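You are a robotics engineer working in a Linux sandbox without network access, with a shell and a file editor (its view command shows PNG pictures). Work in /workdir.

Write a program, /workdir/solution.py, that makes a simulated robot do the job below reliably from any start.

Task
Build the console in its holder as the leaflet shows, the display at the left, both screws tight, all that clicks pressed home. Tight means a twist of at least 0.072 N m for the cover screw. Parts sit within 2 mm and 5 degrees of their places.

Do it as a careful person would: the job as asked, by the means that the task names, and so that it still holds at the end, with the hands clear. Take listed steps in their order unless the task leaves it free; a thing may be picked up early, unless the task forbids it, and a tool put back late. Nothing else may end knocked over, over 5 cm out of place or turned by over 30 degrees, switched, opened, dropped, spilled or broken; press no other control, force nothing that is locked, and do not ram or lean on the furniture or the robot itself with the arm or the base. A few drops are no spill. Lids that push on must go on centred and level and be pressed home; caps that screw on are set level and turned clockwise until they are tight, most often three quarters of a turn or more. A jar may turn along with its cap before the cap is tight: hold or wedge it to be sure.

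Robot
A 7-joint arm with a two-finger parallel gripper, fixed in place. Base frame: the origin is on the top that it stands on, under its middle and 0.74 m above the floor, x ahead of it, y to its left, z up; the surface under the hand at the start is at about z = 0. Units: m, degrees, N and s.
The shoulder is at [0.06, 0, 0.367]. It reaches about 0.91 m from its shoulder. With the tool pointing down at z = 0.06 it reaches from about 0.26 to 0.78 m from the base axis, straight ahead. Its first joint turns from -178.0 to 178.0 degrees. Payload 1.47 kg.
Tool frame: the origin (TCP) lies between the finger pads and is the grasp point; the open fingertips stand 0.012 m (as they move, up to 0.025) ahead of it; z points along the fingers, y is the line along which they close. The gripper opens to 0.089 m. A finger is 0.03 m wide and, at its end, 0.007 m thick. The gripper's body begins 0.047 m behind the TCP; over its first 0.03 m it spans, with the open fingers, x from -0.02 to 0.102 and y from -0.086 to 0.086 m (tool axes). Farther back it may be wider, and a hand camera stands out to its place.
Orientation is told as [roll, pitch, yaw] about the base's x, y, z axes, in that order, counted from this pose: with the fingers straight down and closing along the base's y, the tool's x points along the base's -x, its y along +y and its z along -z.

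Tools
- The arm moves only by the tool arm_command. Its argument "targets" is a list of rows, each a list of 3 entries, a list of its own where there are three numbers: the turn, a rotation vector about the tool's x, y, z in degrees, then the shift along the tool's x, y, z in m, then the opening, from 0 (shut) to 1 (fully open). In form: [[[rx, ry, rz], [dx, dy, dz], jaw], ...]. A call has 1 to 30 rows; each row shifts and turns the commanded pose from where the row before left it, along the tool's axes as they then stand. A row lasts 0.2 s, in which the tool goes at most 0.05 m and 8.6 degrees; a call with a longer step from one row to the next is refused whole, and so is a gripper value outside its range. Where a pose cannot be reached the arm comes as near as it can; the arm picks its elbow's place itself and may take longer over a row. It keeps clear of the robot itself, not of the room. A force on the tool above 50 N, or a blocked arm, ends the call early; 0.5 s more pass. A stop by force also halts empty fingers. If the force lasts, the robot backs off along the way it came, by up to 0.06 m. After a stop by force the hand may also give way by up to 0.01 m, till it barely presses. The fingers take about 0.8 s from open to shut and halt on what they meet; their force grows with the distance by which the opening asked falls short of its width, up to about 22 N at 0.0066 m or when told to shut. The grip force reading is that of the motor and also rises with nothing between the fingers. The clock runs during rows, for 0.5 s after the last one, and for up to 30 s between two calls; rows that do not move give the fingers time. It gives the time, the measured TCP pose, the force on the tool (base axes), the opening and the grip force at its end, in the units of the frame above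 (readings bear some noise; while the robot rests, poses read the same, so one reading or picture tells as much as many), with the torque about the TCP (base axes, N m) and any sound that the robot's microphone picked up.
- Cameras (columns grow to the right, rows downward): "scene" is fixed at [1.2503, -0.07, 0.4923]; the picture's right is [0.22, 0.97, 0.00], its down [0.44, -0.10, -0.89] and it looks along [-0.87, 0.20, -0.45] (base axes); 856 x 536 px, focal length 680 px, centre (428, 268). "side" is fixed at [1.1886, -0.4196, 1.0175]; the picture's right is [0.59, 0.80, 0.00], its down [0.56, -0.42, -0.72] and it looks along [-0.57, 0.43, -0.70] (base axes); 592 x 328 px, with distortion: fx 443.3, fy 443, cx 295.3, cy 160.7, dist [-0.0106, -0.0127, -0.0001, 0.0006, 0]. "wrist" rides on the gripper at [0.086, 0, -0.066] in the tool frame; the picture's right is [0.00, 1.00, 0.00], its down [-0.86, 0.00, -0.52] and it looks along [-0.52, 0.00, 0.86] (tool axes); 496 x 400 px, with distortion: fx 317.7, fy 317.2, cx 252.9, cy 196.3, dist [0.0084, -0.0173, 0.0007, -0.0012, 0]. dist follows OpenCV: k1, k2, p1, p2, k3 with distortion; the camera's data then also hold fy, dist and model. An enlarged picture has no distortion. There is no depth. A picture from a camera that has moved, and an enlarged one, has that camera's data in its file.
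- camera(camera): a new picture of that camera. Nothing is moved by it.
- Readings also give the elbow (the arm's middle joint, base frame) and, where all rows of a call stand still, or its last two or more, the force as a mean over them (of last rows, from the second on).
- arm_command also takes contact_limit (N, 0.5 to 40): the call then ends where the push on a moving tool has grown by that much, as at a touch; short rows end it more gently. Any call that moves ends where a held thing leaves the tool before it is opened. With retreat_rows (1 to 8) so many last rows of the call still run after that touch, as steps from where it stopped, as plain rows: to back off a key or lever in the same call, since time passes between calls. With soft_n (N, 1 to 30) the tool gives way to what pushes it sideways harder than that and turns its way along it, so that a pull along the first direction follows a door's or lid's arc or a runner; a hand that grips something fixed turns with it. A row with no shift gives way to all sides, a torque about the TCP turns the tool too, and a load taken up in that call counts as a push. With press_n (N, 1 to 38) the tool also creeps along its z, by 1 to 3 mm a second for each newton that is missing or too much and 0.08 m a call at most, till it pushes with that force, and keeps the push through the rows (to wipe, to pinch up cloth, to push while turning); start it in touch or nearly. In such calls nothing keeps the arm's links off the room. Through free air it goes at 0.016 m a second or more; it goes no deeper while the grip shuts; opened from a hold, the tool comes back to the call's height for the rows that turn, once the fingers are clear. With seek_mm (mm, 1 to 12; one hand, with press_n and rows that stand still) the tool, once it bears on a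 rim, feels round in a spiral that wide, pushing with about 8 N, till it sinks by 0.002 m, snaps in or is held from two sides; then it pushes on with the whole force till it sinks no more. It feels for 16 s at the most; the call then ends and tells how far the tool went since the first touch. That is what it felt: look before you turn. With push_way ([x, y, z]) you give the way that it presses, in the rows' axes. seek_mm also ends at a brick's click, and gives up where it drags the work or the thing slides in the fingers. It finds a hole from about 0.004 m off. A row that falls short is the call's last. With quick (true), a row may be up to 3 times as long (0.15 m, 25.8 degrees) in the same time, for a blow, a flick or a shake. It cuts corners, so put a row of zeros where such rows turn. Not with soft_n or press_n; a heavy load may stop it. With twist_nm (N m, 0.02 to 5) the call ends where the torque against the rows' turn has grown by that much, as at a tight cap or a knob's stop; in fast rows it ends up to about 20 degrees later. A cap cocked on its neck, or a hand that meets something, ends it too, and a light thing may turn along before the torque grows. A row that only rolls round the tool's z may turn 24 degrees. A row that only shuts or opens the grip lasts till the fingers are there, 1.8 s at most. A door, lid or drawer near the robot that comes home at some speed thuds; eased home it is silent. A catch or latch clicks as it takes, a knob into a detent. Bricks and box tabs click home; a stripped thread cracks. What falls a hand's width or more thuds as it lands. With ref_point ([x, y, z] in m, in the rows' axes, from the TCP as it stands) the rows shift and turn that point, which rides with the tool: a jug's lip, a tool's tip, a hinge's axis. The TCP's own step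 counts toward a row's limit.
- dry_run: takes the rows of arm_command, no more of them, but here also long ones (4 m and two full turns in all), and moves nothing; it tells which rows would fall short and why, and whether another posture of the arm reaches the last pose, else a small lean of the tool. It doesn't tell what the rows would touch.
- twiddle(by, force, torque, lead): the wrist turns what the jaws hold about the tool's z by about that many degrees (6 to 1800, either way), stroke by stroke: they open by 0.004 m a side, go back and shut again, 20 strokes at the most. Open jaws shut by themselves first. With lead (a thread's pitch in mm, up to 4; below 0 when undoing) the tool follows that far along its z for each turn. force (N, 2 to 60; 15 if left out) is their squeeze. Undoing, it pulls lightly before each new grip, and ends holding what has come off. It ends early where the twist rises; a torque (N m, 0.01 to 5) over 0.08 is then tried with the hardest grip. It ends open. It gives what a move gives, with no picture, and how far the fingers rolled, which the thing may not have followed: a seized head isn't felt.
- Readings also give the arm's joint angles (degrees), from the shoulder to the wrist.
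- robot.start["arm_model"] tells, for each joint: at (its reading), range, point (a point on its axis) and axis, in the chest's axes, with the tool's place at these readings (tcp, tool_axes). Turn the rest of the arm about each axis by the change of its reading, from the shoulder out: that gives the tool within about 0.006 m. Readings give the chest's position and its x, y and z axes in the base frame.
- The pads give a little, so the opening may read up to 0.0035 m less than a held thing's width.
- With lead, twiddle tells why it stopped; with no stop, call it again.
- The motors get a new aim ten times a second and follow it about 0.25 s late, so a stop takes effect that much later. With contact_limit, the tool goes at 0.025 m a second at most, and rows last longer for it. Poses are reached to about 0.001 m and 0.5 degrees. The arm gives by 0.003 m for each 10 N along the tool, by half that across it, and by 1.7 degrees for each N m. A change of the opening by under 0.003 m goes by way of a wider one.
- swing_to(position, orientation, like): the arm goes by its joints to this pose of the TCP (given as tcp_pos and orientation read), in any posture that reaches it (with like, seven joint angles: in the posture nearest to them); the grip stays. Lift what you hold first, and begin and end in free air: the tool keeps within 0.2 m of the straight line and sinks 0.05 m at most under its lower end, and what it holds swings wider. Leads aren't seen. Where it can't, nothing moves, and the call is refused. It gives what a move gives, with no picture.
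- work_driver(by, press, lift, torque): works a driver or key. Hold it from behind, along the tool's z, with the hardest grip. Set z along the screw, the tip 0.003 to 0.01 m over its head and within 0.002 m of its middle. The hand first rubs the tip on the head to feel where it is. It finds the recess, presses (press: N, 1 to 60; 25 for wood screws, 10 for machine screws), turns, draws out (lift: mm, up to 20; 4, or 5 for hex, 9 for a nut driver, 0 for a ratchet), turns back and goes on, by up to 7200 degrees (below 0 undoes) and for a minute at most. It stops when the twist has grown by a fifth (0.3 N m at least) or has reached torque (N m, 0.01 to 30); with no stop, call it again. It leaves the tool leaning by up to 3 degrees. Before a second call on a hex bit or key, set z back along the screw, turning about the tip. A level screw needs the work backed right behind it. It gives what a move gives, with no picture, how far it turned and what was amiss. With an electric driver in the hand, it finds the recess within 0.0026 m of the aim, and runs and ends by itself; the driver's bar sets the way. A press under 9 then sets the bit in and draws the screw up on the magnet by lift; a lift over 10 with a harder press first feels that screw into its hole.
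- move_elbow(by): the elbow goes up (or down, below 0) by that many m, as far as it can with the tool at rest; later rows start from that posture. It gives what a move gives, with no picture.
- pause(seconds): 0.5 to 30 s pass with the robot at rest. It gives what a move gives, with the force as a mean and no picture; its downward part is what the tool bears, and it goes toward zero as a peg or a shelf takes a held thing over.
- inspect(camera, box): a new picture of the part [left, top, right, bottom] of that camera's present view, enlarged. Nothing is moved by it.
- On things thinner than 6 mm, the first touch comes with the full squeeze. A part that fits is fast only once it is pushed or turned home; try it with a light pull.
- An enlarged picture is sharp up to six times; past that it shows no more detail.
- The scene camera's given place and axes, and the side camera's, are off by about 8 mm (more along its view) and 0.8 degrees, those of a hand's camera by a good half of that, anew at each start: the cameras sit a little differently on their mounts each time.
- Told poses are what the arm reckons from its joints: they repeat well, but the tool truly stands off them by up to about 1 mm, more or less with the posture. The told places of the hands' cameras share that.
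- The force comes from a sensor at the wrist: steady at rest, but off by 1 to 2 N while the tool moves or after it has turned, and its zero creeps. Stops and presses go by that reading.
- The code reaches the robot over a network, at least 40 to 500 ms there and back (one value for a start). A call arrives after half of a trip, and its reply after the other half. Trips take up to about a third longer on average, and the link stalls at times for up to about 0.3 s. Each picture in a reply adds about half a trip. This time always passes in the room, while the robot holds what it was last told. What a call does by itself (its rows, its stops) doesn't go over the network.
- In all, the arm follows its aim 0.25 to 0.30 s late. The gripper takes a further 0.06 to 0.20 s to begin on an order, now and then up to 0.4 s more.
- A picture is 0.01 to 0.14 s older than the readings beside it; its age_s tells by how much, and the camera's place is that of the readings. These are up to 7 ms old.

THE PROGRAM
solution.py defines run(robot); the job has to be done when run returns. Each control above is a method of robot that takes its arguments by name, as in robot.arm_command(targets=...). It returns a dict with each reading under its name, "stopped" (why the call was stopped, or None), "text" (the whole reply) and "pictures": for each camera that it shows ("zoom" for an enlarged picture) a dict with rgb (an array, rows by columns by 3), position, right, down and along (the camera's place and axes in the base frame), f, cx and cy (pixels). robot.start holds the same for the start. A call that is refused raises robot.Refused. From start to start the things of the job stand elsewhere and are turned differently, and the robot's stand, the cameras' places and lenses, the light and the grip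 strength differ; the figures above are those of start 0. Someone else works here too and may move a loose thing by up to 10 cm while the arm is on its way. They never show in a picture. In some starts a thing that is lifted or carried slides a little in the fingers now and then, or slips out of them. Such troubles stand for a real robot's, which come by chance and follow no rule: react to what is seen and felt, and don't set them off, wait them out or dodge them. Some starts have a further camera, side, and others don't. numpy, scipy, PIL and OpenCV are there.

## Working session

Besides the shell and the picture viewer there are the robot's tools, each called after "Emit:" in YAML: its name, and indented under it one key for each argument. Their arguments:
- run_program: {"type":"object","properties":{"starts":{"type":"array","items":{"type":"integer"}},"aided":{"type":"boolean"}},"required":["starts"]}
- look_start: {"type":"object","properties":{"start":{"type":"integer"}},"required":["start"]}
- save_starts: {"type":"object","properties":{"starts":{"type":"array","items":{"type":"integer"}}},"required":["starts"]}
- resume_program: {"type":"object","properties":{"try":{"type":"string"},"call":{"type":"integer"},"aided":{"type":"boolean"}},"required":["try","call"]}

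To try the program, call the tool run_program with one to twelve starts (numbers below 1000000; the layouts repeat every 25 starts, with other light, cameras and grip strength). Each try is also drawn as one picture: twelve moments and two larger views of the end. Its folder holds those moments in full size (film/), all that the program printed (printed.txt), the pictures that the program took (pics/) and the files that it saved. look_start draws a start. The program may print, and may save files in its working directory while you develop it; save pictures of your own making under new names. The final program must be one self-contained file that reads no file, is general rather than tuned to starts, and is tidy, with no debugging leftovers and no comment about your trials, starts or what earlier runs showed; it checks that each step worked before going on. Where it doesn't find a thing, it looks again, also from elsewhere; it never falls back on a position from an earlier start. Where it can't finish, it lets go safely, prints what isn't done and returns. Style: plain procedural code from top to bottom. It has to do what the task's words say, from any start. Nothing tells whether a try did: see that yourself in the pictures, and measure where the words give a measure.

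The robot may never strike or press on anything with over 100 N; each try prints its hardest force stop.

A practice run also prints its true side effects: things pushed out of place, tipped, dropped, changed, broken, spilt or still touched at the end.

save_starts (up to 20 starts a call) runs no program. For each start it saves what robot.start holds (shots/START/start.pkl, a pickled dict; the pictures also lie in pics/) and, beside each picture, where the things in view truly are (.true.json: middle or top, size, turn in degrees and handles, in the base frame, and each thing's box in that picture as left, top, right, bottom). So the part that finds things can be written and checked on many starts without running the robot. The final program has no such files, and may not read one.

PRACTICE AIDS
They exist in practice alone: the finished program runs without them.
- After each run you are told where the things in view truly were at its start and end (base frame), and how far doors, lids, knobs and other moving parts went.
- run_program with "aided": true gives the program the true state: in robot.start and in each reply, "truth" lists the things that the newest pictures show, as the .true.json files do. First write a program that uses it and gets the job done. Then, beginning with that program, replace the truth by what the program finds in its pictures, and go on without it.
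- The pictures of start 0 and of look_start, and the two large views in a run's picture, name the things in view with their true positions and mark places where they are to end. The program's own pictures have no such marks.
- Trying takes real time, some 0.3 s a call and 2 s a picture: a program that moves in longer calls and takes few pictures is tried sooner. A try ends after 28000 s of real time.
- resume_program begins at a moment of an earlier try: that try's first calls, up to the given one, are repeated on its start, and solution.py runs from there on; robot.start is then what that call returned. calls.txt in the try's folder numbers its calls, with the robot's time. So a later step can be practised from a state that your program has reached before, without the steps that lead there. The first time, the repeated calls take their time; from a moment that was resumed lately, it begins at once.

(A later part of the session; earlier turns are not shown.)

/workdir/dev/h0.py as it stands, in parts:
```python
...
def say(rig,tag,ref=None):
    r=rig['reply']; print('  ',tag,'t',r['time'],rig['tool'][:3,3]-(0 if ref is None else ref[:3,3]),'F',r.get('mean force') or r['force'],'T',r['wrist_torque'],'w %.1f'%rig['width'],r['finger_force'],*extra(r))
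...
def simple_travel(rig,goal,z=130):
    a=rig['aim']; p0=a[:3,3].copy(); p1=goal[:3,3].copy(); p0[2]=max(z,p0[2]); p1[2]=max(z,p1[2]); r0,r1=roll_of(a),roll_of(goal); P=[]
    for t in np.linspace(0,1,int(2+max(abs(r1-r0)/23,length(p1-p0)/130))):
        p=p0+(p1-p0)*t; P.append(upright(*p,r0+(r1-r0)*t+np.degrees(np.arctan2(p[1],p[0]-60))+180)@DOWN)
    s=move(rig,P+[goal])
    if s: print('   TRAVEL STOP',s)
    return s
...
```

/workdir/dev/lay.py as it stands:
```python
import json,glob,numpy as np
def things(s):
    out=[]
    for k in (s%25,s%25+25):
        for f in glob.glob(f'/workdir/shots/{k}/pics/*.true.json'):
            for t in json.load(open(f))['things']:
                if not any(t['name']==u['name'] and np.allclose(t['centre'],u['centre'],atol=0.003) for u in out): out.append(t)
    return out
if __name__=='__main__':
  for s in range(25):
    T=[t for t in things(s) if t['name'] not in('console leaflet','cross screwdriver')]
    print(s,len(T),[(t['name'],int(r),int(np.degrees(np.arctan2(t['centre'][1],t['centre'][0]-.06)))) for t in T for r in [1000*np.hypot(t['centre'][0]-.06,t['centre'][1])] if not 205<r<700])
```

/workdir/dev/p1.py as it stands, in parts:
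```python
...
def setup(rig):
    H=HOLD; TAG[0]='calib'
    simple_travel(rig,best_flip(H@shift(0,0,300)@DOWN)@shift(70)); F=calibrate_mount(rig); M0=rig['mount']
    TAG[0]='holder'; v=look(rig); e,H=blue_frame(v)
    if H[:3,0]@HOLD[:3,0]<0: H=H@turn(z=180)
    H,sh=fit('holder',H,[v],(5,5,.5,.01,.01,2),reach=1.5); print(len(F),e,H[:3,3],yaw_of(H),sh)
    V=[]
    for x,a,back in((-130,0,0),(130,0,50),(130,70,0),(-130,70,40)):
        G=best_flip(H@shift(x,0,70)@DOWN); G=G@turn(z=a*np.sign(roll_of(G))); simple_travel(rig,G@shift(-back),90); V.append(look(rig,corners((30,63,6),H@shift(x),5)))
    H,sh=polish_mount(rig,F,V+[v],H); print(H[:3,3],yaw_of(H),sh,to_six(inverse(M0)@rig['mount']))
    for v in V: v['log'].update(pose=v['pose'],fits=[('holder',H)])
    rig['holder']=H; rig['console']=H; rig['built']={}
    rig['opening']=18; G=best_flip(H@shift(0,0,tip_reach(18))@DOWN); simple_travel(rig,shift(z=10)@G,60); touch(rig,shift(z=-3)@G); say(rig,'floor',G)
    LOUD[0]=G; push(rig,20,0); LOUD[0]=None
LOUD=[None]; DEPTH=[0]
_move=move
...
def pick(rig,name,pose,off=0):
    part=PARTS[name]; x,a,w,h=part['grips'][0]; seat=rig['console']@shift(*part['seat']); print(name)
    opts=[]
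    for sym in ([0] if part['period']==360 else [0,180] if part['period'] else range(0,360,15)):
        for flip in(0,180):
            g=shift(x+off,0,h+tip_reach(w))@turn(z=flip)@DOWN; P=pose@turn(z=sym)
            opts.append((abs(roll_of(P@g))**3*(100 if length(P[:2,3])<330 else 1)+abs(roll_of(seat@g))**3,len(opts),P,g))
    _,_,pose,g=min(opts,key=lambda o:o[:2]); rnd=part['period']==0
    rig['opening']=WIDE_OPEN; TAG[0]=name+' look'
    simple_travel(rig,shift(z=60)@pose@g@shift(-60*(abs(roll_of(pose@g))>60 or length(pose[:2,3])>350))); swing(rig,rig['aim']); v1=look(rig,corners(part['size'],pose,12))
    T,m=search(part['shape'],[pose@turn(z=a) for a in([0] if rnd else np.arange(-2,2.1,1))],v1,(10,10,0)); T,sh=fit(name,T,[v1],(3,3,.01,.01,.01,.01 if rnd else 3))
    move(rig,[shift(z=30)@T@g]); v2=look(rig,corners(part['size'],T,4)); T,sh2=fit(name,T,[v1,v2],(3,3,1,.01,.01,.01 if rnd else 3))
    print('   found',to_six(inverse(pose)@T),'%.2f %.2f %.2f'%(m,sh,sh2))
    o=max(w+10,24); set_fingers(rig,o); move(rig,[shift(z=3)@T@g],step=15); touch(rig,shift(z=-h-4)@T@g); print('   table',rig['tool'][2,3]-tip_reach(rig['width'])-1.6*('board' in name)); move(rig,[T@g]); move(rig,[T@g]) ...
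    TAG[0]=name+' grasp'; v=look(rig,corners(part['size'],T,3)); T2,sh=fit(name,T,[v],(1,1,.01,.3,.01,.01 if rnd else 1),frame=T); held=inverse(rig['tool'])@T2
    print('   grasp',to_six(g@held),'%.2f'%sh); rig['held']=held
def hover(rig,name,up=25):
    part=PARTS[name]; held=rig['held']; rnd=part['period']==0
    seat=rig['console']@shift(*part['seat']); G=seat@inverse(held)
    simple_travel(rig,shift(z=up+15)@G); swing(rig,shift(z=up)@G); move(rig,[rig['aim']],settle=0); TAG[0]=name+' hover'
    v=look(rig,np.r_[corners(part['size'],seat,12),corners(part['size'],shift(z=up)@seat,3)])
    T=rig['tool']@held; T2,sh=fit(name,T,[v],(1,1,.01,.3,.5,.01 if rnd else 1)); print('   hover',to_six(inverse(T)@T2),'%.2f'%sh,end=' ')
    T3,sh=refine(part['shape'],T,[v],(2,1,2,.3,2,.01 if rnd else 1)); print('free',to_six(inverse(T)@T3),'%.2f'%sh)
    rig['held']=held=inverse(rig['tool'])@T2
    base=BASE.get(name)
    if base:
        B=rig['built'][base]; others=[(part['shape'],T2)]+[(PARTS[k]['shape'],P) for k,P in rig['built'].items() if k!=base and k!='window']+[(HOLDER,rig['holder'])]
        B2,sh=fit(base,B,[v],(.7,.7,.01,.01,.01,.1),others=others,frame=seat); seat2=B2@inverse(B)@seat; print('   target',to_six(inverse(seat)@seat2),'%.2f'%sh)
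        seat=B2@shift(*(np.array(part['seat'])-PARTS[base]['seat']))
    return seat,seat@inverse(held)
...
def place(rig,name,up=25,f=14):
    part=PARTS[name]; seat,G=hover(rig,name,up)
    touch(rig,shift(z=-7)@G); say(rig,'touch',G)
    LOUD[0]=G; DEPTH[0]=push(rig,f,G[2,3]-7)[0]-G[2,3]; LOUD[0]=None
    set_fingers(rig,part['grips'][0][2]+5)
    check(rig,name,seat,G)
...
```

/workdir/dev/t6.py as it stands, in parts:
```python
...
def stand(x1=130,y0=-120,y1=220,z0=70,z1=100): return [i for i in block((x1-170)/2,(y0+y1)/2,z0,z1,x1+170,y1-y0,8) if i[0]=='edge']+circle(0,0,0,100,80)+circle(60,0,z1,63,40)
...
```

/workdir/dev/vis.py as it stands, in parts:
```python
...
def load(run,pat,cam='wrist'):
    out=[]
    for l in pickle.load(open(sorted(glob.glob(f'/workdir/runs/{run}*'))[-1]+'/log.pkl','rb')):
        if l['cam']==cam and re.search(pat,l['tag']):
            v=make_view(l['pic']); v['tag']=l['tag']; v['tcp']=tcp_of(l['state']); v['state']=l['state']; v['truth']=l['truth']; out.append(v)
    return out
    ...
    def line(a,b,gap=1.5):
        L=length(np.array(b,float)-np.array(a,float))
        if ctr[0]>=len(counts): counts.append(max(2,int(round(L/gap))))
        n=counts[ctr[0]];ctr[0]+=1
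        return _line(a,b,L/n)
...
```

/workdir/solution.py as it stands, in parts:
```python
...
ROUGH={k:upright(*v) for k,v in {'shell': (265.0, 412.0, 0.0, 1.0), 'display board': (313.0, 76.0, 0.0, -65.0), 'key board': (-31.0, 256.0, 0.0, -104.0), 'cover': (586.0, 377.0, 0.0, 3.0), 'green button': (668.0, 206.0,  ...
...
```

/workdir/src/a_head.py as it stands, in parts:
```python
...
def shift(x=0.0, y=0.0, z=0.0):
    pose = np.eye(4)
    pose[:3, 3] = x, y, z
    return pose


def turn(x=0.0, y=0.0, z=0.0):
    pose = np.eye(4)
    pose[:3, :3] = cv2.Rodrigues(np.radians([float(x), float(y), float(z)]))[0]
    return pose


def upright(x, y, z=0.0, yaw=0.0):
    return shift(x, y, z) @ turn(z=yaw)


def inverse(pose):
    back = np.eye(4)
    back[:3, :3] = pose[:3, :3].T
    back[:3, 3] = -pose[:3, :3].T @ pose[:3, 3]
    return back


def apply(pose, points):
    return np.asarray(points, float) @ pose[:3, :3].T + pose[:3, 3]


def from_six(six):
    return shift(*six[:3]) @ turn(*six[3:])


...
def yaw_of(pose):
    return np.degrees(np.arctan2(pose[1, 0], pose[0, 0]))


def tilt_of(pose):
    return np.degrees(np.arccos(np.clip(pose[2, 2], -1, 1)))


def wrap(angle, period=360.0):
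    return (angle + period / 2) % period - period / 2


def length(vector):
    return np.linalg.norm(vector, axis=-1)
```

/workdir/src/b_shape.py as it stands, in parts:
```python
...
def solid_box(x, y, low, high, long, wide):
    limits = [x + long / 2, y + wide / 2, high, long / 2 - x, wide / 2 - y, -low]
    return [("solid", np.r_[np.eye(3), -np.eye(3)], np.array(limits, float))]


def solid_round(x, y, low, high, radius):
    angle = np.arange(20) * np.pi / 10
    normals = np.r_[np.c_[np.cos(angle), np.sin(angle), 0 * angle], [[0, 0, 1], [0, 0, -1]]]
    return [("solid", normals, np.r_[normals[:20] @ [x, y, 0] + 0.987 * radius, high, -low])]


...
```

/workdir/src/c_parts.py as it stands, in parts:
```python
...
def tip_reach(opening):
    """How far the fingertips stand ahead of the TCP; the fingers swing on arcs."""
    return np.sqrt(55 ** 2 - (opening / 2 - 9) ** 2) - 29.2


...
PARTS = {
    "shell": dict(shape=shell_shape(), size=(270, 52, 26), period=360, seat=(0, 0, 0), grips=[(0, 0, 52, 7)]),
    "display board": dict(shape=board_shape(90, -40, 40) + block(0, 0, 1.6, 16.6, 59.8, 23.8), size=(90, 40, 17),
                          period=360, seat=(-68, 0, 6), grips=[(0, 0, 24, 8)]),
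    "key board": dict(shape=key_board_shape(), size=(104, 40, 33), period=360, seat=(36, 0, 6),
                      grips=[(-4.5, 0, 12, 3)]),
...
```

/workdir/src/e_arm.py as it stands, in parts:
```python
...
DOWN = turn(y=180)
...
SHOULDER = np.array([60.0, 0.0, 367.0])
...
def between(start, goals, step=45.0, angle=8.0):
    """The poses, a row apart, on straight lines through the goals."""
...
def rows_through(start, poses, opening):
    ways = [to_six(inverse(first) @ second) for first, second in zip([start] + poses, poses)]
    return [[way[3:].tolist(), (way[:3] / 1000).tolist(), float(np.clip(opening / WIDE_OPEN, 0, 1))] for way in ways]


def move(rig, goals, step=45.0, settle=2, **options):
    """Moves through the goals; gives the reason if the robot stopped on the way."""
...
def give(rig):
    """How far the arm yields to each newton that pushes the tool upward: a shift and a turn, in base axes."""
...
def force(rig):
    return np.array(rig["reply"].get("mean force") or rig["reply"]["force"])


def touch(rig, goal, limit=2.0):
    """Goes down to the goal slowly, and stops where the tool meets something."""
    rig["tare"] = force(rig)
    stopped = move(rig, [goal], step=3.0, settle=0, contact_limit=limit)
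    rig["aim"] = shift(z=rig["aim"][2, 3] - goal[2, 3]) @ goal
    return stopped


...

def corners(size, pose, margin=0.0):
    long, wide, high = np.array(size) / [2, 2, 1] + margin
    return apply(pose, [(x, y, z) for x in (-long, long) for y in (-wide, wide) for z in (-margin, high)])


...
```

```bash
cd /workdir && sed -n '11,200p' runs/010_start12/printed.txt | grep -v -E "shut|grasp|hover" | sed 's/ F \[.*//' | cut -c1-100
```

```text
   found [ 0.49 -0.02 -0.75 -0.   -0.03 -0.41] 0.41 0.88 0.95
   table -0.13012492548476828
   touch t 58.0 [ 0.28 -0.2   3.51]
       [-0.52 -0.6   2.41] [ 0.   0.4 -0.6] 52.1
       [-0.52 -0.5   0.71] [ 0.   0.2 -0.8] 52.1
       [-0.52 -0.5  -0.49] [ 0.   0.3 -0.6] 52.1
       [-0.72  0.4  -0.39] [-0.2 -1.   4.1] 52.1
       [-0.92  0.4  -0.39] [-0.7 -0.1  5.6] 52.1
       [-0.82  0.4  -0.39] [0.6 0.3 6.6] 52.1
       [-0.82  0.4  -0.39] [-1.9 -1.5 13.1] 52.1
       [-0.92  0.2   0.01] [ 0.8  0.  -0.8] 52.1
   check [-0.67 -0.03 -0.31 -0.   -0.02  0.11] 0.98
display board
   found [-0.36  0.29 -1.94  0.    0.   -0.23] 0.57 0.78 0.97
   table -0.18529212939837558
   target [ 0.35 -0.1   0.   -0.   -0.   -0.01] 0.92
   touch t 97.3 [-0.21 -0.11 -0.  ]
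       [-0.01 -0.01 -0.  ] [ 0.8 -0.2  3.9] 23.9
       [-0.01  0.09 -0.1 ] [-0.7 -0.8  9.2] 23.9
       [-0.01  0.19 -0.1 ] [ 0.6  0.4 10.4] 23.9
       [-0.01  0.19 -0.1 ] [ 0.4  0.4 10.4] 23.9
       [-0.01  0.19 -0.1 ] [-0.4  0.  11. ] 23.9
       [-0.21 -0.01 -0.  ] [-0.3 -0.3  0.5] 23.9
   check [-67.66   0.01   6.34  -0.    -0.    -0.14] 0.90
key board
   found [ 0.1   0.47 -1.78 -0.    0.   -0.41] 0.43 0.85 0.94
   table -0.22082938193851342
   target [ 0.43 -0.02  0.    0.   -0.   -0.01] 0.84
   touch t 135.3 [-1.84 -0.22 22.33]
       [-1.74 -0.12 21.23] [-4.  -0.3  1.6] 12.0
       [-2.04  0.08 20.63] [-4.4 -0.5  3. ] 12.0
       [-2.54 -0.12 19.93] [-4.3 -0.1  2.9] 12.0
       [-2.74 -0.22 18.83] [-3.2  0.3  2. ] 12.0
       [-2.94  0.08 17.93] [-4.7 -0.9  3.2] 12.0
       [-3.74 -0.02 16.63] [-4.   0.   2.5] 12.0
       [-3.84 -0.12 15.73] [-4.2  0.2  2.9] 12.0
       [-4.34 -0.02 14.63] [-3.3 -0.8  2.5] 12.0
       [-4.54  0.18 13.93] [-3.6  0.1  2.3] 12.0
       [-4.94  0.18 13.23] [-3.5 -0.7  3. ] 12.0
       [-5.04  0.08 12.43] [-4.2 -0.1  3.2] 12.0
       [-5.34  0.08 11.93] [-2.1 -0.1  2.9] 12.0
       [-5.34  0.08 11.93] [-2.1  0.2  2.7] 12.0
       [-5.44  0.18 11.03] [-3.9  0.1  3. ] 12.0
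       [-5.84  0.38 10.03] [-3. -1.  3.] 12.0
       [-5.84  0.38  9.23] [-3.7 -0.2  3.3] 12.0
       [-6.04  0.28  8.23] [-4.  -0.4  3.1] 12.0
       [-6.34  0.38  7.73] [-2.2 -0.3  3.2] 12.0
       [-6.34  0.38  7.23] [-4.2 -0.6  4. ] 12.0
       [-6.64  0.28  6.23] [-3.1 -0.7  4.2] 12.0
       [-6.34 -0.42  6.83] [-1.5  0.  -0.5] 12.0
   check [36.94  0.06 12.48 -0.   -0.   -0.51] 0.42
beeper
   found [ 0.39  0.26 -0.9   0.    0.    0.  ] 0.48 0.96 0.90
   table -0.006830176217604844
   target [ 0.87  0.15  0.   -0.    0.   -0.06] 0.62
   touch t 190.9 [-0.18 -0.88  0.5 ]
       [ 0.22 -0.38  0.2 ] [-1.2 -0.7  2.8] 12.8
       [ 0.32 -0.38  0.2 ] [-0.3  0.4  4.4] 12.8
       [ 0.52 -0.18 -0.1 ] [-0.7 -0.9  6.4] 12.8
       [ 0.52 -0.18 -0.1 ] [-0.9 -1.   9.7] 12.8
       [ 0.42 -0.18 -0.1 ] [0.4 0.1 8.8] 12.8
       [ 0.42 -0.18 -0.1 ] [0.4 0.2 8.6] 12.8
       [ 0.42 -0.18 -0.1 ] [0.6 0.1 8.7] 12.8
       [ 0.42 -0.28 -0.1 ] [0.5 0.1 8.7] 12.8
       [ 0.42 -0.28 -0.1 ] [0.2 0.1 8.8] 12.8
       [ 0.42 -0.28 -0.1 ] [0.4  0.08 8.72] 12.8
       [ 0.42 -0.28 -0.1 ] [0.4 0.  8.7] 12.8
       [ 0.32 -0.28 -0.1 ] [0.4 0.  8.8] 12.8
       [ 0.32 -0.28 -0.1 ] [ 0.4 -0.1  8.8] 12.8
       [ 0.42 -0.38 -0.2 ] [-1.2  0.3 10.8] 12.8
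       [ 0.52 -0.38 -0.2 ] [-1.2  0.4 10.7] 12.8
       [ 0.42 -0.28 -0.2 ] [-0.5 -0.4 10.7] 12.8
       [ 0.52 -0.28 -0.2 ] [-0.5 -0.4 10.7] 12.8
       [ 0.42 -0.38 -0.1 ] [0.7 0.5 9.8] 12.8
       [ 0.42 -0.38 -0.1 ] [0.7 0.5 9.8] 12.8
       [ 0.42 -0.38 -0.2 ] [-0.3 -0.5 10.6] 12.8
       [-0.28 -0.88 -0.1 ] [ 1.4  0.8 -0.2] 12.8
   check [102.4   -0.12   2.66   0.     0.    -0.06] 0.97
green button
   found [ 0.45 -0.08 -0.14 -0.   -0.    0.  ] 0.45 0.96 0.72
   table 0.19316982378239445
   target [ 0.2  -0.22 -0.   -0.    0.    0.07] 0.41
   touch t 242.0 [-1.06 -0.17  5.21]
       [-1.56 -0.37  2.61] [ 0.1  0.  -0.2] 14.1
       [-1.46 -0.17  0.61] [ 0.2  0.1 -0.1] 14.1
       [-1.56 -0.57 -1.39] [0.1 0.  0.3] 14.1
       [-0.56  0.03 -2.19] [ 0.1 -0.9  3.3] 14.1
       [ 0.14 -0.67 -2.79] [ 0.4 -0.6  6.9] 14.1
       [ 0.44 -0.87 -3.09] [ 0.4 -1.5 11.2] 14.1
       [ 0.44 -0.57 -2.59] [ 0.2 -1.1  2.9] 14.1
   check [ 1.11  0.42 18.49 -0.   -0.   -0.44] 0.34
yellow button
   found [-0.38  0.06 -1.2  -0.   -0.   -0.  ] 0.53 0.93 0.95
   table -0.10683017621760271
   target [-0.35 -0.58  0.   -0.    0.    0.03] 0.39
   touch t 278.4 [ 0.88  0.1  -4.15]
       [ 0.68 -0.1  -4.65] [ 0.  -0.1  3.7] 14.1
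       [ 0.78  0.7  -4.85] [ 0.2 -0.7  7.5] 14.1
       [ 1.38  0.3  -5.25] [ 0.3 -0.4 10.3] 14.1
       [ 1.48 -0.2  -5.45] [ 0.7 -0.8 12.4] 14.1
       [ 0.88 -0.5  -5.05] [ 0.8 -0.3  2.7] 14.1
   check [21.71 -0.11 15.21 -0.   -0.   -0.48] 0.24
red button
   found [ 0.12  0.32 -0.58  0.   -0.   -0.  ] 0.50 0.99 0.99
   table -0.020829381938511915
   target [ 0.15 -0.11 -0.   -0.    0.    0.03] 0.42
   touch t 311.9 [-0.09  0.49  4.76]
       [-1.19 -0.21  2.56] [0.1 0.2 0.1] 14.1
       [-1.09 -0.51  0.76] [ 0.   0.  -0.1] 14.1
       [-0.99 -0.41 -1.34] [0.1 0.  0.1] 14.1
       [-1.09 -0.31 -3.24] [-0.1  0.   0. ] 14.1
       [-0.99 -0.41 -5.34] [0.3 0.3 0. ] 14.1
       [-0.59 -0.21 -5.84] [-0.1 -0.3  2.6] 14.1
       [-0.29  0.19 -6.04] [ 0.3 -0.4  5.1] 14.1
       [ 0.51  0.39 -6.14] [0.  0.1 6.4] 14.1
       [ 0.41  0.49 -6.24] [ 0.8 -0.1  8. ] 14.1
       [ 0.81  0.69 -6.44] [ 0.4 -0.4  9.8] 14.1
       [ 0.91  0.59 -6.44] [1.  0.3 9.7] 14.1
       [ 0.91  0.59 -6.44] [0.9 0.  9.8] 14.1
       [ 0.91  0.49 -6.44] [1.  0.  9.7] 14.1
       [ 1.61  0.59 -7.04] [0.2 0.3 9.6] 14.1
       [ 0.51  0.49 -6.34] [0.4 0.1 1.2] 14.1
   check [43.19  0.03 14.02 -0.   -0.   -0.48] 0.34
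cover
   found [ 0.18  0.51 -0.52  0.   -0.03  0.18] 0.51 0.89 0.93
   table 0.04246212122683346
   touch t 358.0 [ 0.08  0.2  15.58]
       [-0.22 -0.3  15.18] [-0.1 -0.1  2.3] 59.2
       [-0.12 -0.3  14.78] [-0.3 -0.2  6.3] 59.2
       [ 0.08 -0.1  14.68] [-0.2 -1.2 10.3] 59.2
       [-0.12 -0.6  14.58] [-0.5 -0.3 10.1] 59.2
       [-0.12 -0.6  14.58] [ 0.2 -1.1 11.9] 59.2
       [-0.22 -0.8  14.88] [ 0.  -0.2  1.3] 59.2
   check [-0.18 -0.02 22.41  0.   -0.   -0.  ] 0.46
left screw
   found [-0.27 -0.51 -1.18 -0.   -0.    0.  ] 0.30 0.92 0.93
   table -0.2208293819385112
   target [ 0.   -0.3  -0.   -0.   -0.   -0.02] 0.32
   touch t 392.7 [ 0.5  -0.49 -6.72]
       [ 0.4  -0.59 -6.82] [0.3 0.3 4.5] 8.8
       [ 0.4  -0.59 -6.72] [0.2 0.2 0.8] 8.8
   check [-124.18   -0.32   22.58    0.     -0.     -0.02] 0.00
right screw
   found [ 0.11 -0.56 -0.21 -0.   -0.    0.  ] 0.29 0.99 0.96
   table 0.06879302254500885
   target [-0.04 -0.66 -0.    0.    0.    0.03] 0.45
   touch t 423.7 [-0.82  0.42 -6.76]
       [-0.02  0.42 -6.86] [-1.3 -0.7  5.7] 8.8
       [ 0.08  0.32 -6.66] [0. 0. 1.] 8.8
   check [123.78  -0.68  22.55   0.    -0.     0.03] 0.00
window
   found [-0.91 -0.61 -2.26 -0.   -0.   -0.32] 0.40 0.63 0.79
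   table -0.12936926447850183
   target [ 0.22 -0.46  0.    0.    0.   -0.02] 0.51
   touch t 456.1 [0.56 0.8  3.27]
       [0.56 0.7  2.87] [0.1 0.1 4.3] 34.0
       [0.46 0.7  2.67] [-0.3 -0.1  8.5] 34.0
```

```bash
cd /workdir && grep -A8 "^key board" runs/010_start12/printed.txt | cut -c1-200; python dev/v2.py 010 'key board|S beeper' 4 1
```

```text
key board
   found [ 0.1   0.47 -1.78 -0.    0.   -0.41] 0.43 0.85 0.94
   table -0.22082938193851342
   shut t 125.9 [-0.05 -0.15  0.37] F [-0.01, 0.07, 0.68] T [-0.05, 0.02, 0.0] w 12.0 28.1
   grasp [-0.03 -0.02 -0.36 -0.09 -0.1   0.02] 0.87
   hover [ 0.23 -0.09 -0.   -0.13 -0.01 -0.13] 0.40 free [ 1.32 -0.1  -1.08 -0.19 -1.3  -0.19] 0.41
   target [ 0.43 -0.02  0.    0.   -0.   -0.01] 0.84
   touch t 135.3 [-1.84 -0.22 22.33] F [-2.6, -0.1, -0.2] T [0.01, 0.09, 0.01] w 12.0 27.6 stopped in row 2: the force on the tool changed by as much a
       [-1.74 -0.12 21.23] [-4.  -0.3  1.6] 12.0
8
```

View /workdir/view/m1.jpg

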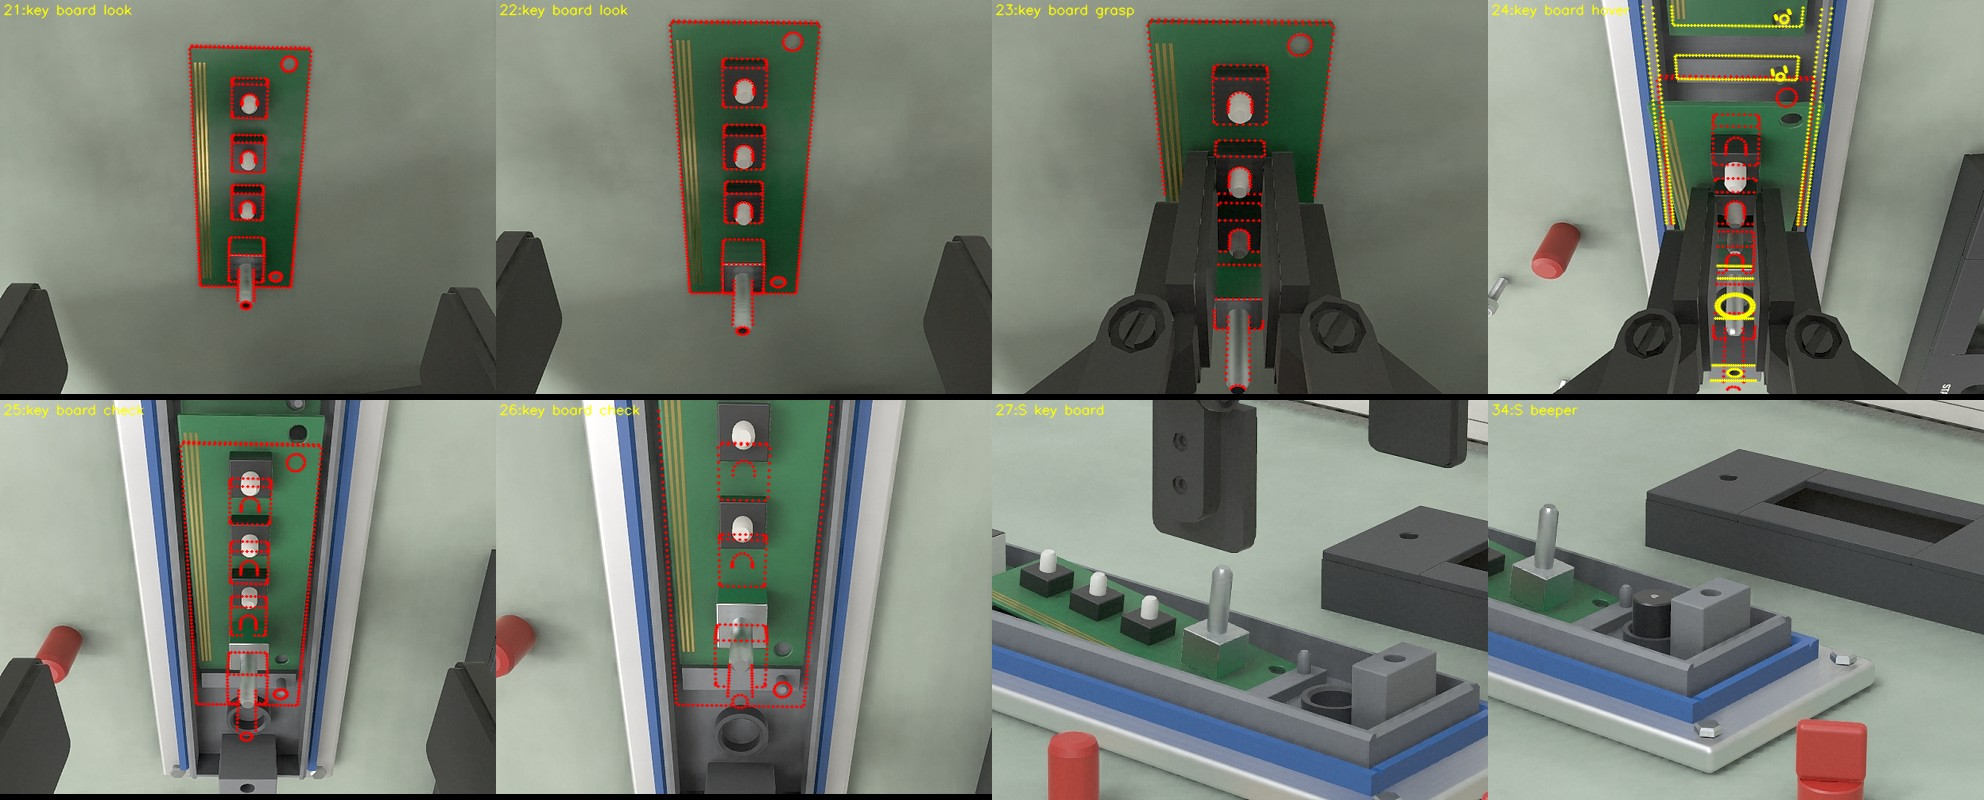

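```bash
cd /workdir && cat > src/f_route.py <<'EOF'
# ---------------------------------------------------------------- routes and grasps

STAND = (solid_box(-16, 43, 68, 100, 308, 346) + solid_round(0, 0, 0, 68, 113) + solid_round(60, 0, 100, 112, 64)
         + solid_round(60, 0, 100, 300, 50) + solid_round(60, 0, 280, 460, 95) + solid_round(-110, 160, 100, 1200, 45))
CRUISING_HEIGHT = 75.0


def box_points(low, high, gap):
    """Points all over the faces of a box."""
    axes = [np.linspace(a, b, int(abs(b - a) / gap) + 2) for a, b in zip(low, high)]
    points = np.stack(np.meshgrid(*axes), -1).reshape(-1, 3)
    return points[np.any((points == low) | (points == high), 1)]


HAND_BODY = np.concatenate([box_points((-22, -55, -90), (36, 55, -45), 20), box_points((76, -15, -106), (115, 15, -64), 14),
                            box_points((-57, -20, -125), (-30, 20, -82), 20), box_points((-40, -53, -180), (75, 53, -110), 35),
                            box_points((-45, -45, -300), (45, 45, -210), 45)])


def hand_points(opening):
    tip, half = tip_reach(opening), opening / 2
    finger = np.concatenate([box_points((-13, half, tip - 1), (13, half + 7, tip), 5),
                             box_points((-16, half, tip - 40), (16, half + 7, tip - 3), 10),
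                             box_points((-9, half + 12, tip - 30), (9, half + 13, tip - 10), 10),
                             box_points((-16, half + 13, -50), (20, half + 46, tip - 48), 18)])
    return np.concatenate([finger, finger * [1, -1, 1], HAND_BODY])


def moving_points(opening, name=None, held=None):
    """Points on the hand and on the part that it holds, in the tool's frame."""
    if name is None:
        return hand_points(opening)
    long, wide, high = PARTS[name]["size"]
    return np.r_[hand_points(opening), apply(held, box_points((-long / 2, -wide / 2, 0), (long / 2, wide / 2, high), 14))]


def bulk(size):
    return solid_round(0, 0, 0, size[2], size[0] / 2) if size[0] == size[1] else solid_box(0, 0, 0, size[2], *size[:2])


def obstacles(rig, skip=None):
    parts = [(bulk(PARTS[name]["size"]), pose) for name, pose in rig["poses"].items() if name != skip]
    return [(STAND, np.eye(4))] + rig["fixtures"] + parts


def clearance(points, poses, things):
    """The least gap between the points, taken to each of the poses, and the things' solids."""
    points, least = np.concatenate([apply(pose, points) for pose in poses]), 1000.0
    for shape, pose in things:
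        for _, normals, limits in shape:
            turned = normals @ pose[:3, :3].T
            least = min(least, (turned @ points.T - (limits + turned @ pose[:3, 3])[:, None]).max(0).min())
    return least


def in_reach(pose, slack=0.0):
    """Whether the arm can put its wrist where this pose needs it, neither folded up nor stretched out."""
    shoulder = apply(inverse(pose), SHOULDER)
    return 150 + slack < np.hypot(length(shoulder[:2]) - 76, shoulder[2] + 247) < 642 - slack


def to_polar(pose):
    """Distance and bearing from the shoulder, height, the hand's roll (0: camera outward) and its lean."""
    x, y = pose[:2, 3] - SHOULDER[:2]
    bearing = np.degrees(np.arctan2(y, x))
    local = turn(z=-bearing) @ pose
    lean = np.array([local[1, 2], -local[0, 2]])
    lean *= tilt_of(local @ DOWN) / max(length(lean), 1e-9)
    return np.array([np.hypot(x, y), bearing, pose[2, 3], yaw_of(turn(*-lean) @ local), *lean])


def from_polar(polar):
    distance, bearing, height, roll = polar[:4]
    return upright(*SHOULDER[:2], height, bearing) @ shift(distance) @ turn(*polar[4:]) @ turn(z=roll + 180) @ DOWN


def passable(points, poses, things, margin):
    dense = between(poses[0], poses, 20.0, 8.0)
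    return all(in_reach(pose) for pose in dense) and clearance(points, dense, things) > margin


def way_up(pose, points, things):
    """Poses from this one up to the cruising height, if need be drawing away from the robot's stand."""
    rise = shift(z=max(0.0, CRUISING_HEIGHT - apply(pose, points)[:, 2].min()))
    outward = pose[:2, 3] - SHOULDER[:2]
    outward = outward / length(outward) * (1 if length(outward) < 450 else -1)
    margin = min(8.0, clearance(points, [pose], things) - 1)
    for distance in (0, 40, 80, 130, 180):
        away = shift(*distance * outward) @ pose
        for way in ([pose, rise @ away], [pose, away, rise @ away]):
            if in_reach(way[-1], 8) and passable(points, way, things, margin):
                if clearance(points, way[-1:], things) > 12:
                    return way
    return None


def route(rig, goal, points, things):
    """Poses that lead to the goal clear of all things, without rolling the wrist into its stop."""
    leaving, arriving = way_up(rig["aim"], points, things), way_up(goal, points, things)
    if leaving is None or arriving is None:
        return None
    first, last = to_polar(leaving[-1]), to_polar(arriving[-1])
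    wrist = -rig["reply"]["joint angles"][6]
    first[3] = wrist + wrap(first[3] - wrist)
    hub = to_polar(rig["hub"])
    for extra in (0, 60, 130):
        lift = np.array([0, 0, extra, 0, 0, 0])
        turning = [np.r_[hub[:2], max(first[2], last[2]) + extra, roll, 0, 0] for roll in (first[3], last[3])]
        for stops in ([first + lift, last + lift], [first + lift, *turning, last + lift]):
            poses = []
            for a, b in zip(stops, stops[1:]):
                count = int(np.abs((b - a) / [200, 20, 200, 40, 20, 20]).max()) + 1
                poses += [from_polar(polar) for polar in np.linspace(a, b, count, endpoint=False)]
            poses = poses[0 if extra else 1:] + [from_polar(last + lift)] * (extra > 0)
            if passable(points, leaving[-1:] + poses + arriving[-1:], things, 11):
                return leaving[1:] + poses + arriving[::-1]
    return None


def arm_can_follow(rig, poses):
    try:
        return not rig["robot"].dry_run(targets=rows_through(rig["aim"], poses, rig["opening"])).get("would fall short")
    except rig["robot"].Refused:
        return False


def grip_pose(grip, yaw=0.0, lean=0.0, offset=0.0):
    """The tool's pose in a part's frame. A leaning hand takes the part with the low corners of its fingers."""
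    place, hand_turn, width, height = grip
    inset = min(12.0, (1.2 + width / 12) / max(np.tan(np.radians(abs(lean))), 1e-6))
    side = 1 if lean >= 0 else -1
    corner = upright(place, 0, height + 3, hand_turn + yaw) @ DOWN @ shift(offset - side * inset)
    return corner @ turn(y=lean) @ shift(side * 12, 0, 3 - tip_reach(width))


EOF
python - <<'EOF'
s=open('/workdir/src/e_arm.py').read()
old=s[s.index('def touch('):s.index('def corners(')]
s=s.replace(old,'''def touch(rig, goal, limit=3.0):
    """Goes down to the goal slowly, and stops where the tool meets something."""
    stopped = move(rig, [goal], step=3.0, settle=0, contact_limit=limit)
    rig["aim"] = shift(z=rig["aim"][2, 3] - goal[2, 3]) @ goal
    return stopped


def push(rig, goal, wanted):
    """Goes down toward the goal till the tool meets something, and pushes on till it bears the wanted force.

    The arm yields outward as well as upward, so each step leans against that. The load is taken off
    again at the end. Gives the height that was reached, and whether something snapped in.
    """
    tare, spot, snapped, asked = force(rig), goal.copy(), False, 0.0
    for _ in range(24):
        if asked == 0:
            touch(rig, shift(z=goal[2, 3] - spot[2, 3]) @ spot)
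        load, spot[2, 3] = force(rig) - tare, rig["tool"][2, 3]
        snapped = snapped or heard(rig, "snap")
        if load[2] > wanted - 1 or spot[2, 3] < goal[2, 3] + 0.6 or length(spot[:2, 3] - goal[:2, 3]) > 2.5:
            break
        spot[:2, 3] += 0.25 * load[:2]
        asked = min(asked, load[2] + 2) + min(4, wanted - load[2])
        lead = -give(rig) * (asked - np.array([2, 2, 0, 2, 2, 2]))
        if move(rig, [shift(*spot[:3, 3]) @ from_six(lead) @ shift(*-spot[:3, 3]) @ spot], settle=1):
            break
        snapped = snapped or heard(rig, "snap")
        asked *= force(rig)[2] - tare[2] > 0.8
    spot[2, 3] = rig["tool"][2, 3]
    move(rig, [spot], step=4.0, settle=1)
    return spot[2, 3], snapped


''').replace('''def touch(''','''def heard(rig, sound):
    return any(line.startswith("heard") and sound in line for line in rig["reply"]["text"].splitlines())


def touch(''')
open('/workdir/src/e_arm.py','w').write(s)
s=open('/workdir/dev/p1.py').read()
s=s.replace("simple_travel(rig,shift(z=up+15)@G); swing","""move(rig,[shift(z=30)@rig['aim']],step=15,settle=0); t0=time.process_time()
    rig['poses']={k:rig['built'].get(k,P) for k,P in ROUGH.items() if k in PARTS}; rig['fixtures']=[]; rig['hub']=rig['holder']
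    W=route(rig,shift(z=up+25)@G,moving_points(rig['width'],name,held),obstacles(rig,name)); print('   route',len(W),'%.2f'%(time.process_time()-t0),arm_can_follow(rig,W),move(rig,W)); swing""")
s=s.replace("    touch(rig,shift(z=-7)@G); say(rig,'touch',G)\n","").replace("push(rig,f,G[2,3]-7)","push(rig,shift(z=-7)@G,f)")
s=s[:s.index("    rig['opening']=18; G=")]+s[s.index("LOUD=[None]"):]
s=s.replace("move(rig,[shift(z=3)@T@g],step=15); touch(rig,shift(z=-h-4)@T@g); print('   table',rig['tool'][2,3]-tip_reach(rig['width'])-1.6*('board' in name)); move(rig,[T@g]); move(rig,[T@g]);","touch(rig,shift(z=-T[2,3])@T@g);")
open('/workdir/dev/p1.py','w').write(s)
EOF
sed -i 's/\[a-e\]_/[a-f]_/' dev/mk.py; python dev/mk.py 12 p1 >/dev/null
```

```text
(no output)
```

Emit:
run_program:
  starts: [12]
  aided: true

```text
start 12: the program ran to its end; ended at 452 s after 366 calls; force stops 0; side effects: none; picture: runs/011_start12/film.png
truly, at the start (base frame, m): console shell middle [0.265, 0.412, 0.013], turned 1.0 degrees; display board middle [0.313, 0.076, 0.008], turned -65.0 degrees; key board middle [-0.031, 0.256, 0.017], turned -104.0 degrees; console cover middle [0.586, 0.377, 0.013], turned 3.0 degrees; green button middle [0.668, 0.206, 0.011], turned -65.0 degrees; yellow button middle [0.477, 0.085, 0.011], turned -32.0 degrees; red button middle [0.494, 0.173, 0.011], turned -150.0 degrees; cover screw middle [0.525, 0.137, 0.009], turned 84.0 degrees; cover screw middle [0.616, 0.148, 0.009], turned -4.0 degrees; beeper middle [0.12, 0.35, 0.008], turned 32.0 degrees; display window middle [0.199, 0.277, 0.005], turned -102.0 degrees; speed knob middle [0.442, 0.127, 0.008], turned -131.0 degrees; safety tag middle [0.61, 0.215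, 0.012], turned -148.0 degrees; console leaflet middle [0.349, 0.61, 0.133], turned 1.0 degrees
truly, at the end (base frame, m): console shell middle [0.42, 0.25, 0.021], turned 0.0 degrees; display board middle [0.352, 0.249, 0.023], turned 0.0 degrees; key board middle [0.455, 0.249, 0.032], turned 0.0 degrees; console cover middle [0.419, 0.249, 0.03], turned 0.0 degrees; green button middle [0.419, 0.249, 0.033], turned -90.0 degrees; yellow button middle [0.411, 0.085, 0.011], turned -65.0 degrees; red button middle [0.461, 0.249, 0.033], turned -165.0 degrees; cover screw middle [0.296, 0.25, 0.037], turned 75.0 degrees; cover screw middle [0.544, 0.25, 0.037], turned -15.0 degrees; display window middle [0.351, 0.249, 0.039], turned -180.0 degrees; speed knob middle [0.487, 0.249, 0.046], turned -149.0 degrees; safety tag middle [0.52, 0.249, 0.049], turned -180.0 degrees; cross screwdriver middle [0.702, 0.472, 0.015], turned -173.0 degrees; console leaflet middle [0.349, 0.61, 0.133], turned 1.0 degrees
      [0.56 0.84 4.2 ] [0.  0.2 3.2] 8.8
       [0.56 0.84 4.2 ] [-1.1 -0.2  5.4] 8.8
       [0.56 0.84 4.2 ] [-0.1 -0.1  0.7] 8.8
   check [123.21  -0.57  19.74   0.    -0.01  -0.1 ] 0.55
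window
   found [-1.09 -0.84 -2.36 -0.   -0.   -0.43] 0.40 0.65 0.91
   shut t 365.9 [-0.29 -0.35  2.94] F [-0.06, 0.01, 0.02] T [0.01, 0.03, 0.0] w 34.0 28.3
   grasp [ 0.01 -0.11 -2.94  0.03  0.1  -0.08] 0.79
   route 4 0.01 True None
   hover [ 0.14  0.02 -0.    0.01  0.2  -0.03] 0.73 free [ 0.8   0.12  0.81 -0.11 -0.47  0.17] 0.88
   target [-0.18  0.13  0.    0.   -0.   -0.  ] 0.91
       [-0.14  0.83 -1.5 ] [-0.3 -0.2 -0.7] 34.0 heard: snap stopped in row 10: the force on the tool changed by as much 
       [-0.34  0.63 -1.8 ] [0.5 0.5 1.5] 34.0
       [-0.44  0.53 -1.8 ] [-0.1 -0.2  7.5] 34.0
       [-0.44  0.43 -1.9 ] [-0.6 -0.4 12. ] 34.0
       [-0.74  0.43 -1.5 ] [-0.6 -0.4  1.1] 34.0
   check [-67.66  -0.16  25.18   0.    -0.02   0.46] 0.82
knob
   found [-0.29 -0.06 -1.14  0.    0.   -0.  ] 0.35 0.77 0.68
   shut t 399.2 [0.66 0.35 1.92] F [-0.11, 0.24, 1.2] T [-0.03, -0.03, -0.01] w 23.5 28.1
   grasp [-0.85  0.09 -1.92 -0.06  0.2  -0.1 ] 0.77
   route 3 0.01 True None
   hover [ 0.13 -0.01  0.    0.06 -0.43  0.  ] 0.73 free [ 0.2  -0.02  0.04  0.09 -0.59  0.  ] 0.72
   target [-0.44  0.23  0.   -0.   -0.    0.  ] 0.67
       [0.45 0.37 0.25] [ 0.   0.3 -0.3] 23.5 heard: snap stopped in row 10: the force on the tool changed by as much 
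       [ 0.35  0.17 -0.05] [-0.2  0.2  2.8] 23.5
       [ 0.35  0.37 -0.15] [ 0.3 -0.7  6.7] 23.5
       [ 0.45  0.27 -0.15] [-1.   0.1 10.3] 23.5
       [ 0.45  0.37 -0.15] [ 0.2 -0.1 11.3] 23.5
       [ 0.05 -0.13 -0.05] [0.2 0.2 0.5] 23.5
   check [67.23 -0.38 29.6   0.   -0.01 -0.06] 0.68
safety tag
   found [ 0.12 -0.48 -0.18  0.   -0.   -0.29] 0.48 0.79 0.76
   shut t 432.1 [-0.35 -0.05  0.31] F [0.05, -0.02, -0.03] T [0.0, -0.01, 0.0] w 6.1 27.1
   grasp [ 0.45 -0.32 -0.31  0.21 -0.   -0.04] 0.85
   route 3 0.01 True None
   hover [ 0.06  0.    0.    0.04 -0.15  0.14] 0.85 free [-1.32  0.1  -2.06  0.1  -1.33  0.1 ] 0.80
   target [ 0.82  0.04  0.   -0.    0.   -0.03] 0.94
       [0.46 0.53 1.19] [0.  0.  0.2] 6.1 heard: snap stopped in row 10: the force on the tool changed by as much 
       [0.06 0.13 1.09] [-0.5 -0.4  3.3] 6.1
       [0.06 0.23 1.09] [-0.5 -0.9  8.3] 6.1
       [0.16 0.33 1.09] [-1.1 -1.  11.4] 6.1
       [-0.54 -0.57  1.19] [0.9 0.6 0.2] 6.1
   check [100.92  -0.4   29.95   0.    -0.01  -0.06] 0.82
```

```bash
cd /workdir && sed -n '/^key board/,/^window/p' runs/011_start12/printed.txt | grep -v -E "shut|grasp|hover|found" | sed 's/ F \[.*//; s/stopped in.*much//' | cut -c1-100
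```

```text
key board
   route 8 0.02 True None
   target [ 0.54 -0.26  0.   -0.    0.    0.02] 0.99
       [ 0.38  0.57 -0.12] [ 0.4 -0.2  0.2] 12.0  
       [ 0.28  0.57 -0.22] [-0.2 -0.1  4.2] 12.0
       [ 0.38  0.47 -0.22] [-1.  -0.3  7.4] 12.0
       [ 0.38  0.47 -0.22] [-1.3 -0.3 11.3] 12.0
       [-0.12 -0.43 -0.02] [-0.1 -0.4  1.2] 12.0
   check [36.04 -0.27  5.93  0.    0.    0.07] 0.89
beeper
   route 5 0.01 True None
   target [-0.67 -0.21  0.    0.    0.   -0.05] 0.82
       [ 1.   -0.17  0.12] [ 1.  -0.3  0. ] 12.8 heard: snap  
       [1.   0.23 0.02] [ 1.9 -0.6  3.3] 12.8
       [1.   0.23 0.02] [ 0.6 -0.3  6.9] 12.8
       [0.9  0.23 0.02] [-0.1 -0.4 10.2] 12.8
       [ 0.9   0.23 -0.08] [ 0.1  0.2 11.3] 12.8
       [1.1  0.03 0.02] [1.1 0.1 0.7] 12.8
   check [101.75   0.02   3.29   0.     0.    -0.05] 0.48
green button
   route 4 0.01 True None
   target [-1.    0.74  0.   -0.    0.    0.12] 0.91
       [ 0.34 -0.87  1.57] [-0.2  0.   1.1] 14.1  a
       [ 0.54 -0.77  1.47] [-0.2  0.   3.6] 14.1
       [ 0.54 -0.37  1.37] [ 0.2 -0.6  7.5] 14.1
       [ 0.84 -0.37  0.17] [-0.5 -0.1  9.9] 14.1 heard: snap
       [ 0.74 -0.37  0.07] [-0.2 -1.1 13.2] 14.1
       [ 0.74 -0.37  0.17] [0.5 0.6 2.6] 14.1
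   check [-1.03 -0.1  14.13  0.    0.    0.2 ] 0.87
yellow button
   route 4 0.01 True None
   target [-0.9   0.53  0.   -0.    0.    0.22] 0.90
       [ 0.84 -0.21  8.17] [0.2 0.1 0.5] 0.0  a
       [ 0.74 -0.41  8.07] [0.  0.1 3.7] 0.0
       [ 0.84 -0.41  8.07] [-0.2  0.   7.3] 0.0
       [ 0.94 -0.31  7.87] [ 0.6 -0.6 10.7] 0.0
       [ 1.04 -0.21  7.87] [-0.2 -1.2 13.3] 0.0
       [ 0.84 -0.41  8.17] [ 0.1 -0.2  0.6] 0.0
   check [20.4   0.4  23.61  0.    0.    0.3 ] 0.36
red button
   route 3 0.01 True None
   target [-0.9   0.56  0.   -0.   -0.    0.21] 0.89
       [ 0.59 -0.51  1.18] [0.1 0.  0.7] 14.1  a
       [ 0.59 -0.51  1.08] [0.1 0.2 3.7] 14.1
       [ 0.59 -0.31  0.88] [ 0.1 -0.7  7.4] 14.1
       [ 0.09 -0.11 -0.02] [ 0.  -0.4  8.9] 14.1 heard: snap
       [ 0.19  0.09 -0.12] [ 0.4 -0.2 12. ] 14.1
       [-0.31 -0.41 -0.02] [ 0.2 -0.2  0.8] 14.1
   check [41.2  -0.14 15.54 -0.    0.    0.29] 0.96
cover
   route 4 0.01 True None
       [0.79 0.7  0.94] [-0.6 -0.3  0.5] 59.2  
       [ 0.49 -0.2   1.04] [0.4 0.2 3.5] 59.2
       [ 0.59 -0.3   0.94] [-1.1 -0.8  8.5] 59.2
       [ 0.59 -0.3   0.94] [ 0.7 -0.6  9.8] 59.2
       [ 0.59 -0.3   0.94] [-1.2 -0.2 12.2] 59.2
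       [-0.21 -0.7   0.94] [0.4 0.7 0.3] 59.2
   check [-0.38 -0.56  8.76  0.   -0.01 -0.06] 0.96
left screw
   route 4 0.01 True None
   target [-0.1  -0.02 -0.   -0.   -0.   -0.03] 0.98
       [0.27 0.61 4.33] [0.  0.5 0.5] 8.8  a
       [0.27 0.61 4.23] [0.2 0.1 4.9] 8.8
       [0.27 0.61 4.33] [0.3 0.5 0.3] 8.8
   check [-124.53    0.2    19.81    0.     -0.01   -0.09] 0.99
right screw
   route 3 0.01 True None
   target [-0.34 -0.06  0.   -0.    0.   -0.04] 0.75
       [0.56 0.84 4.2 ] [0.4 0.2 0.4] 8.8  a
       [0.56 0.84 4.2 ] [0.  0.2 3.2] 8.8
       [0.56 0.84 4.2 ] [-1.1 -0.2  5.4] 8.8
       [0.56 0.84 4.2 ] [-0.1 -0.1  0.7] 8.8
   check [123.21  -0.57  19.74   0.    -0.01  -0.1 ] 0.55
window
```

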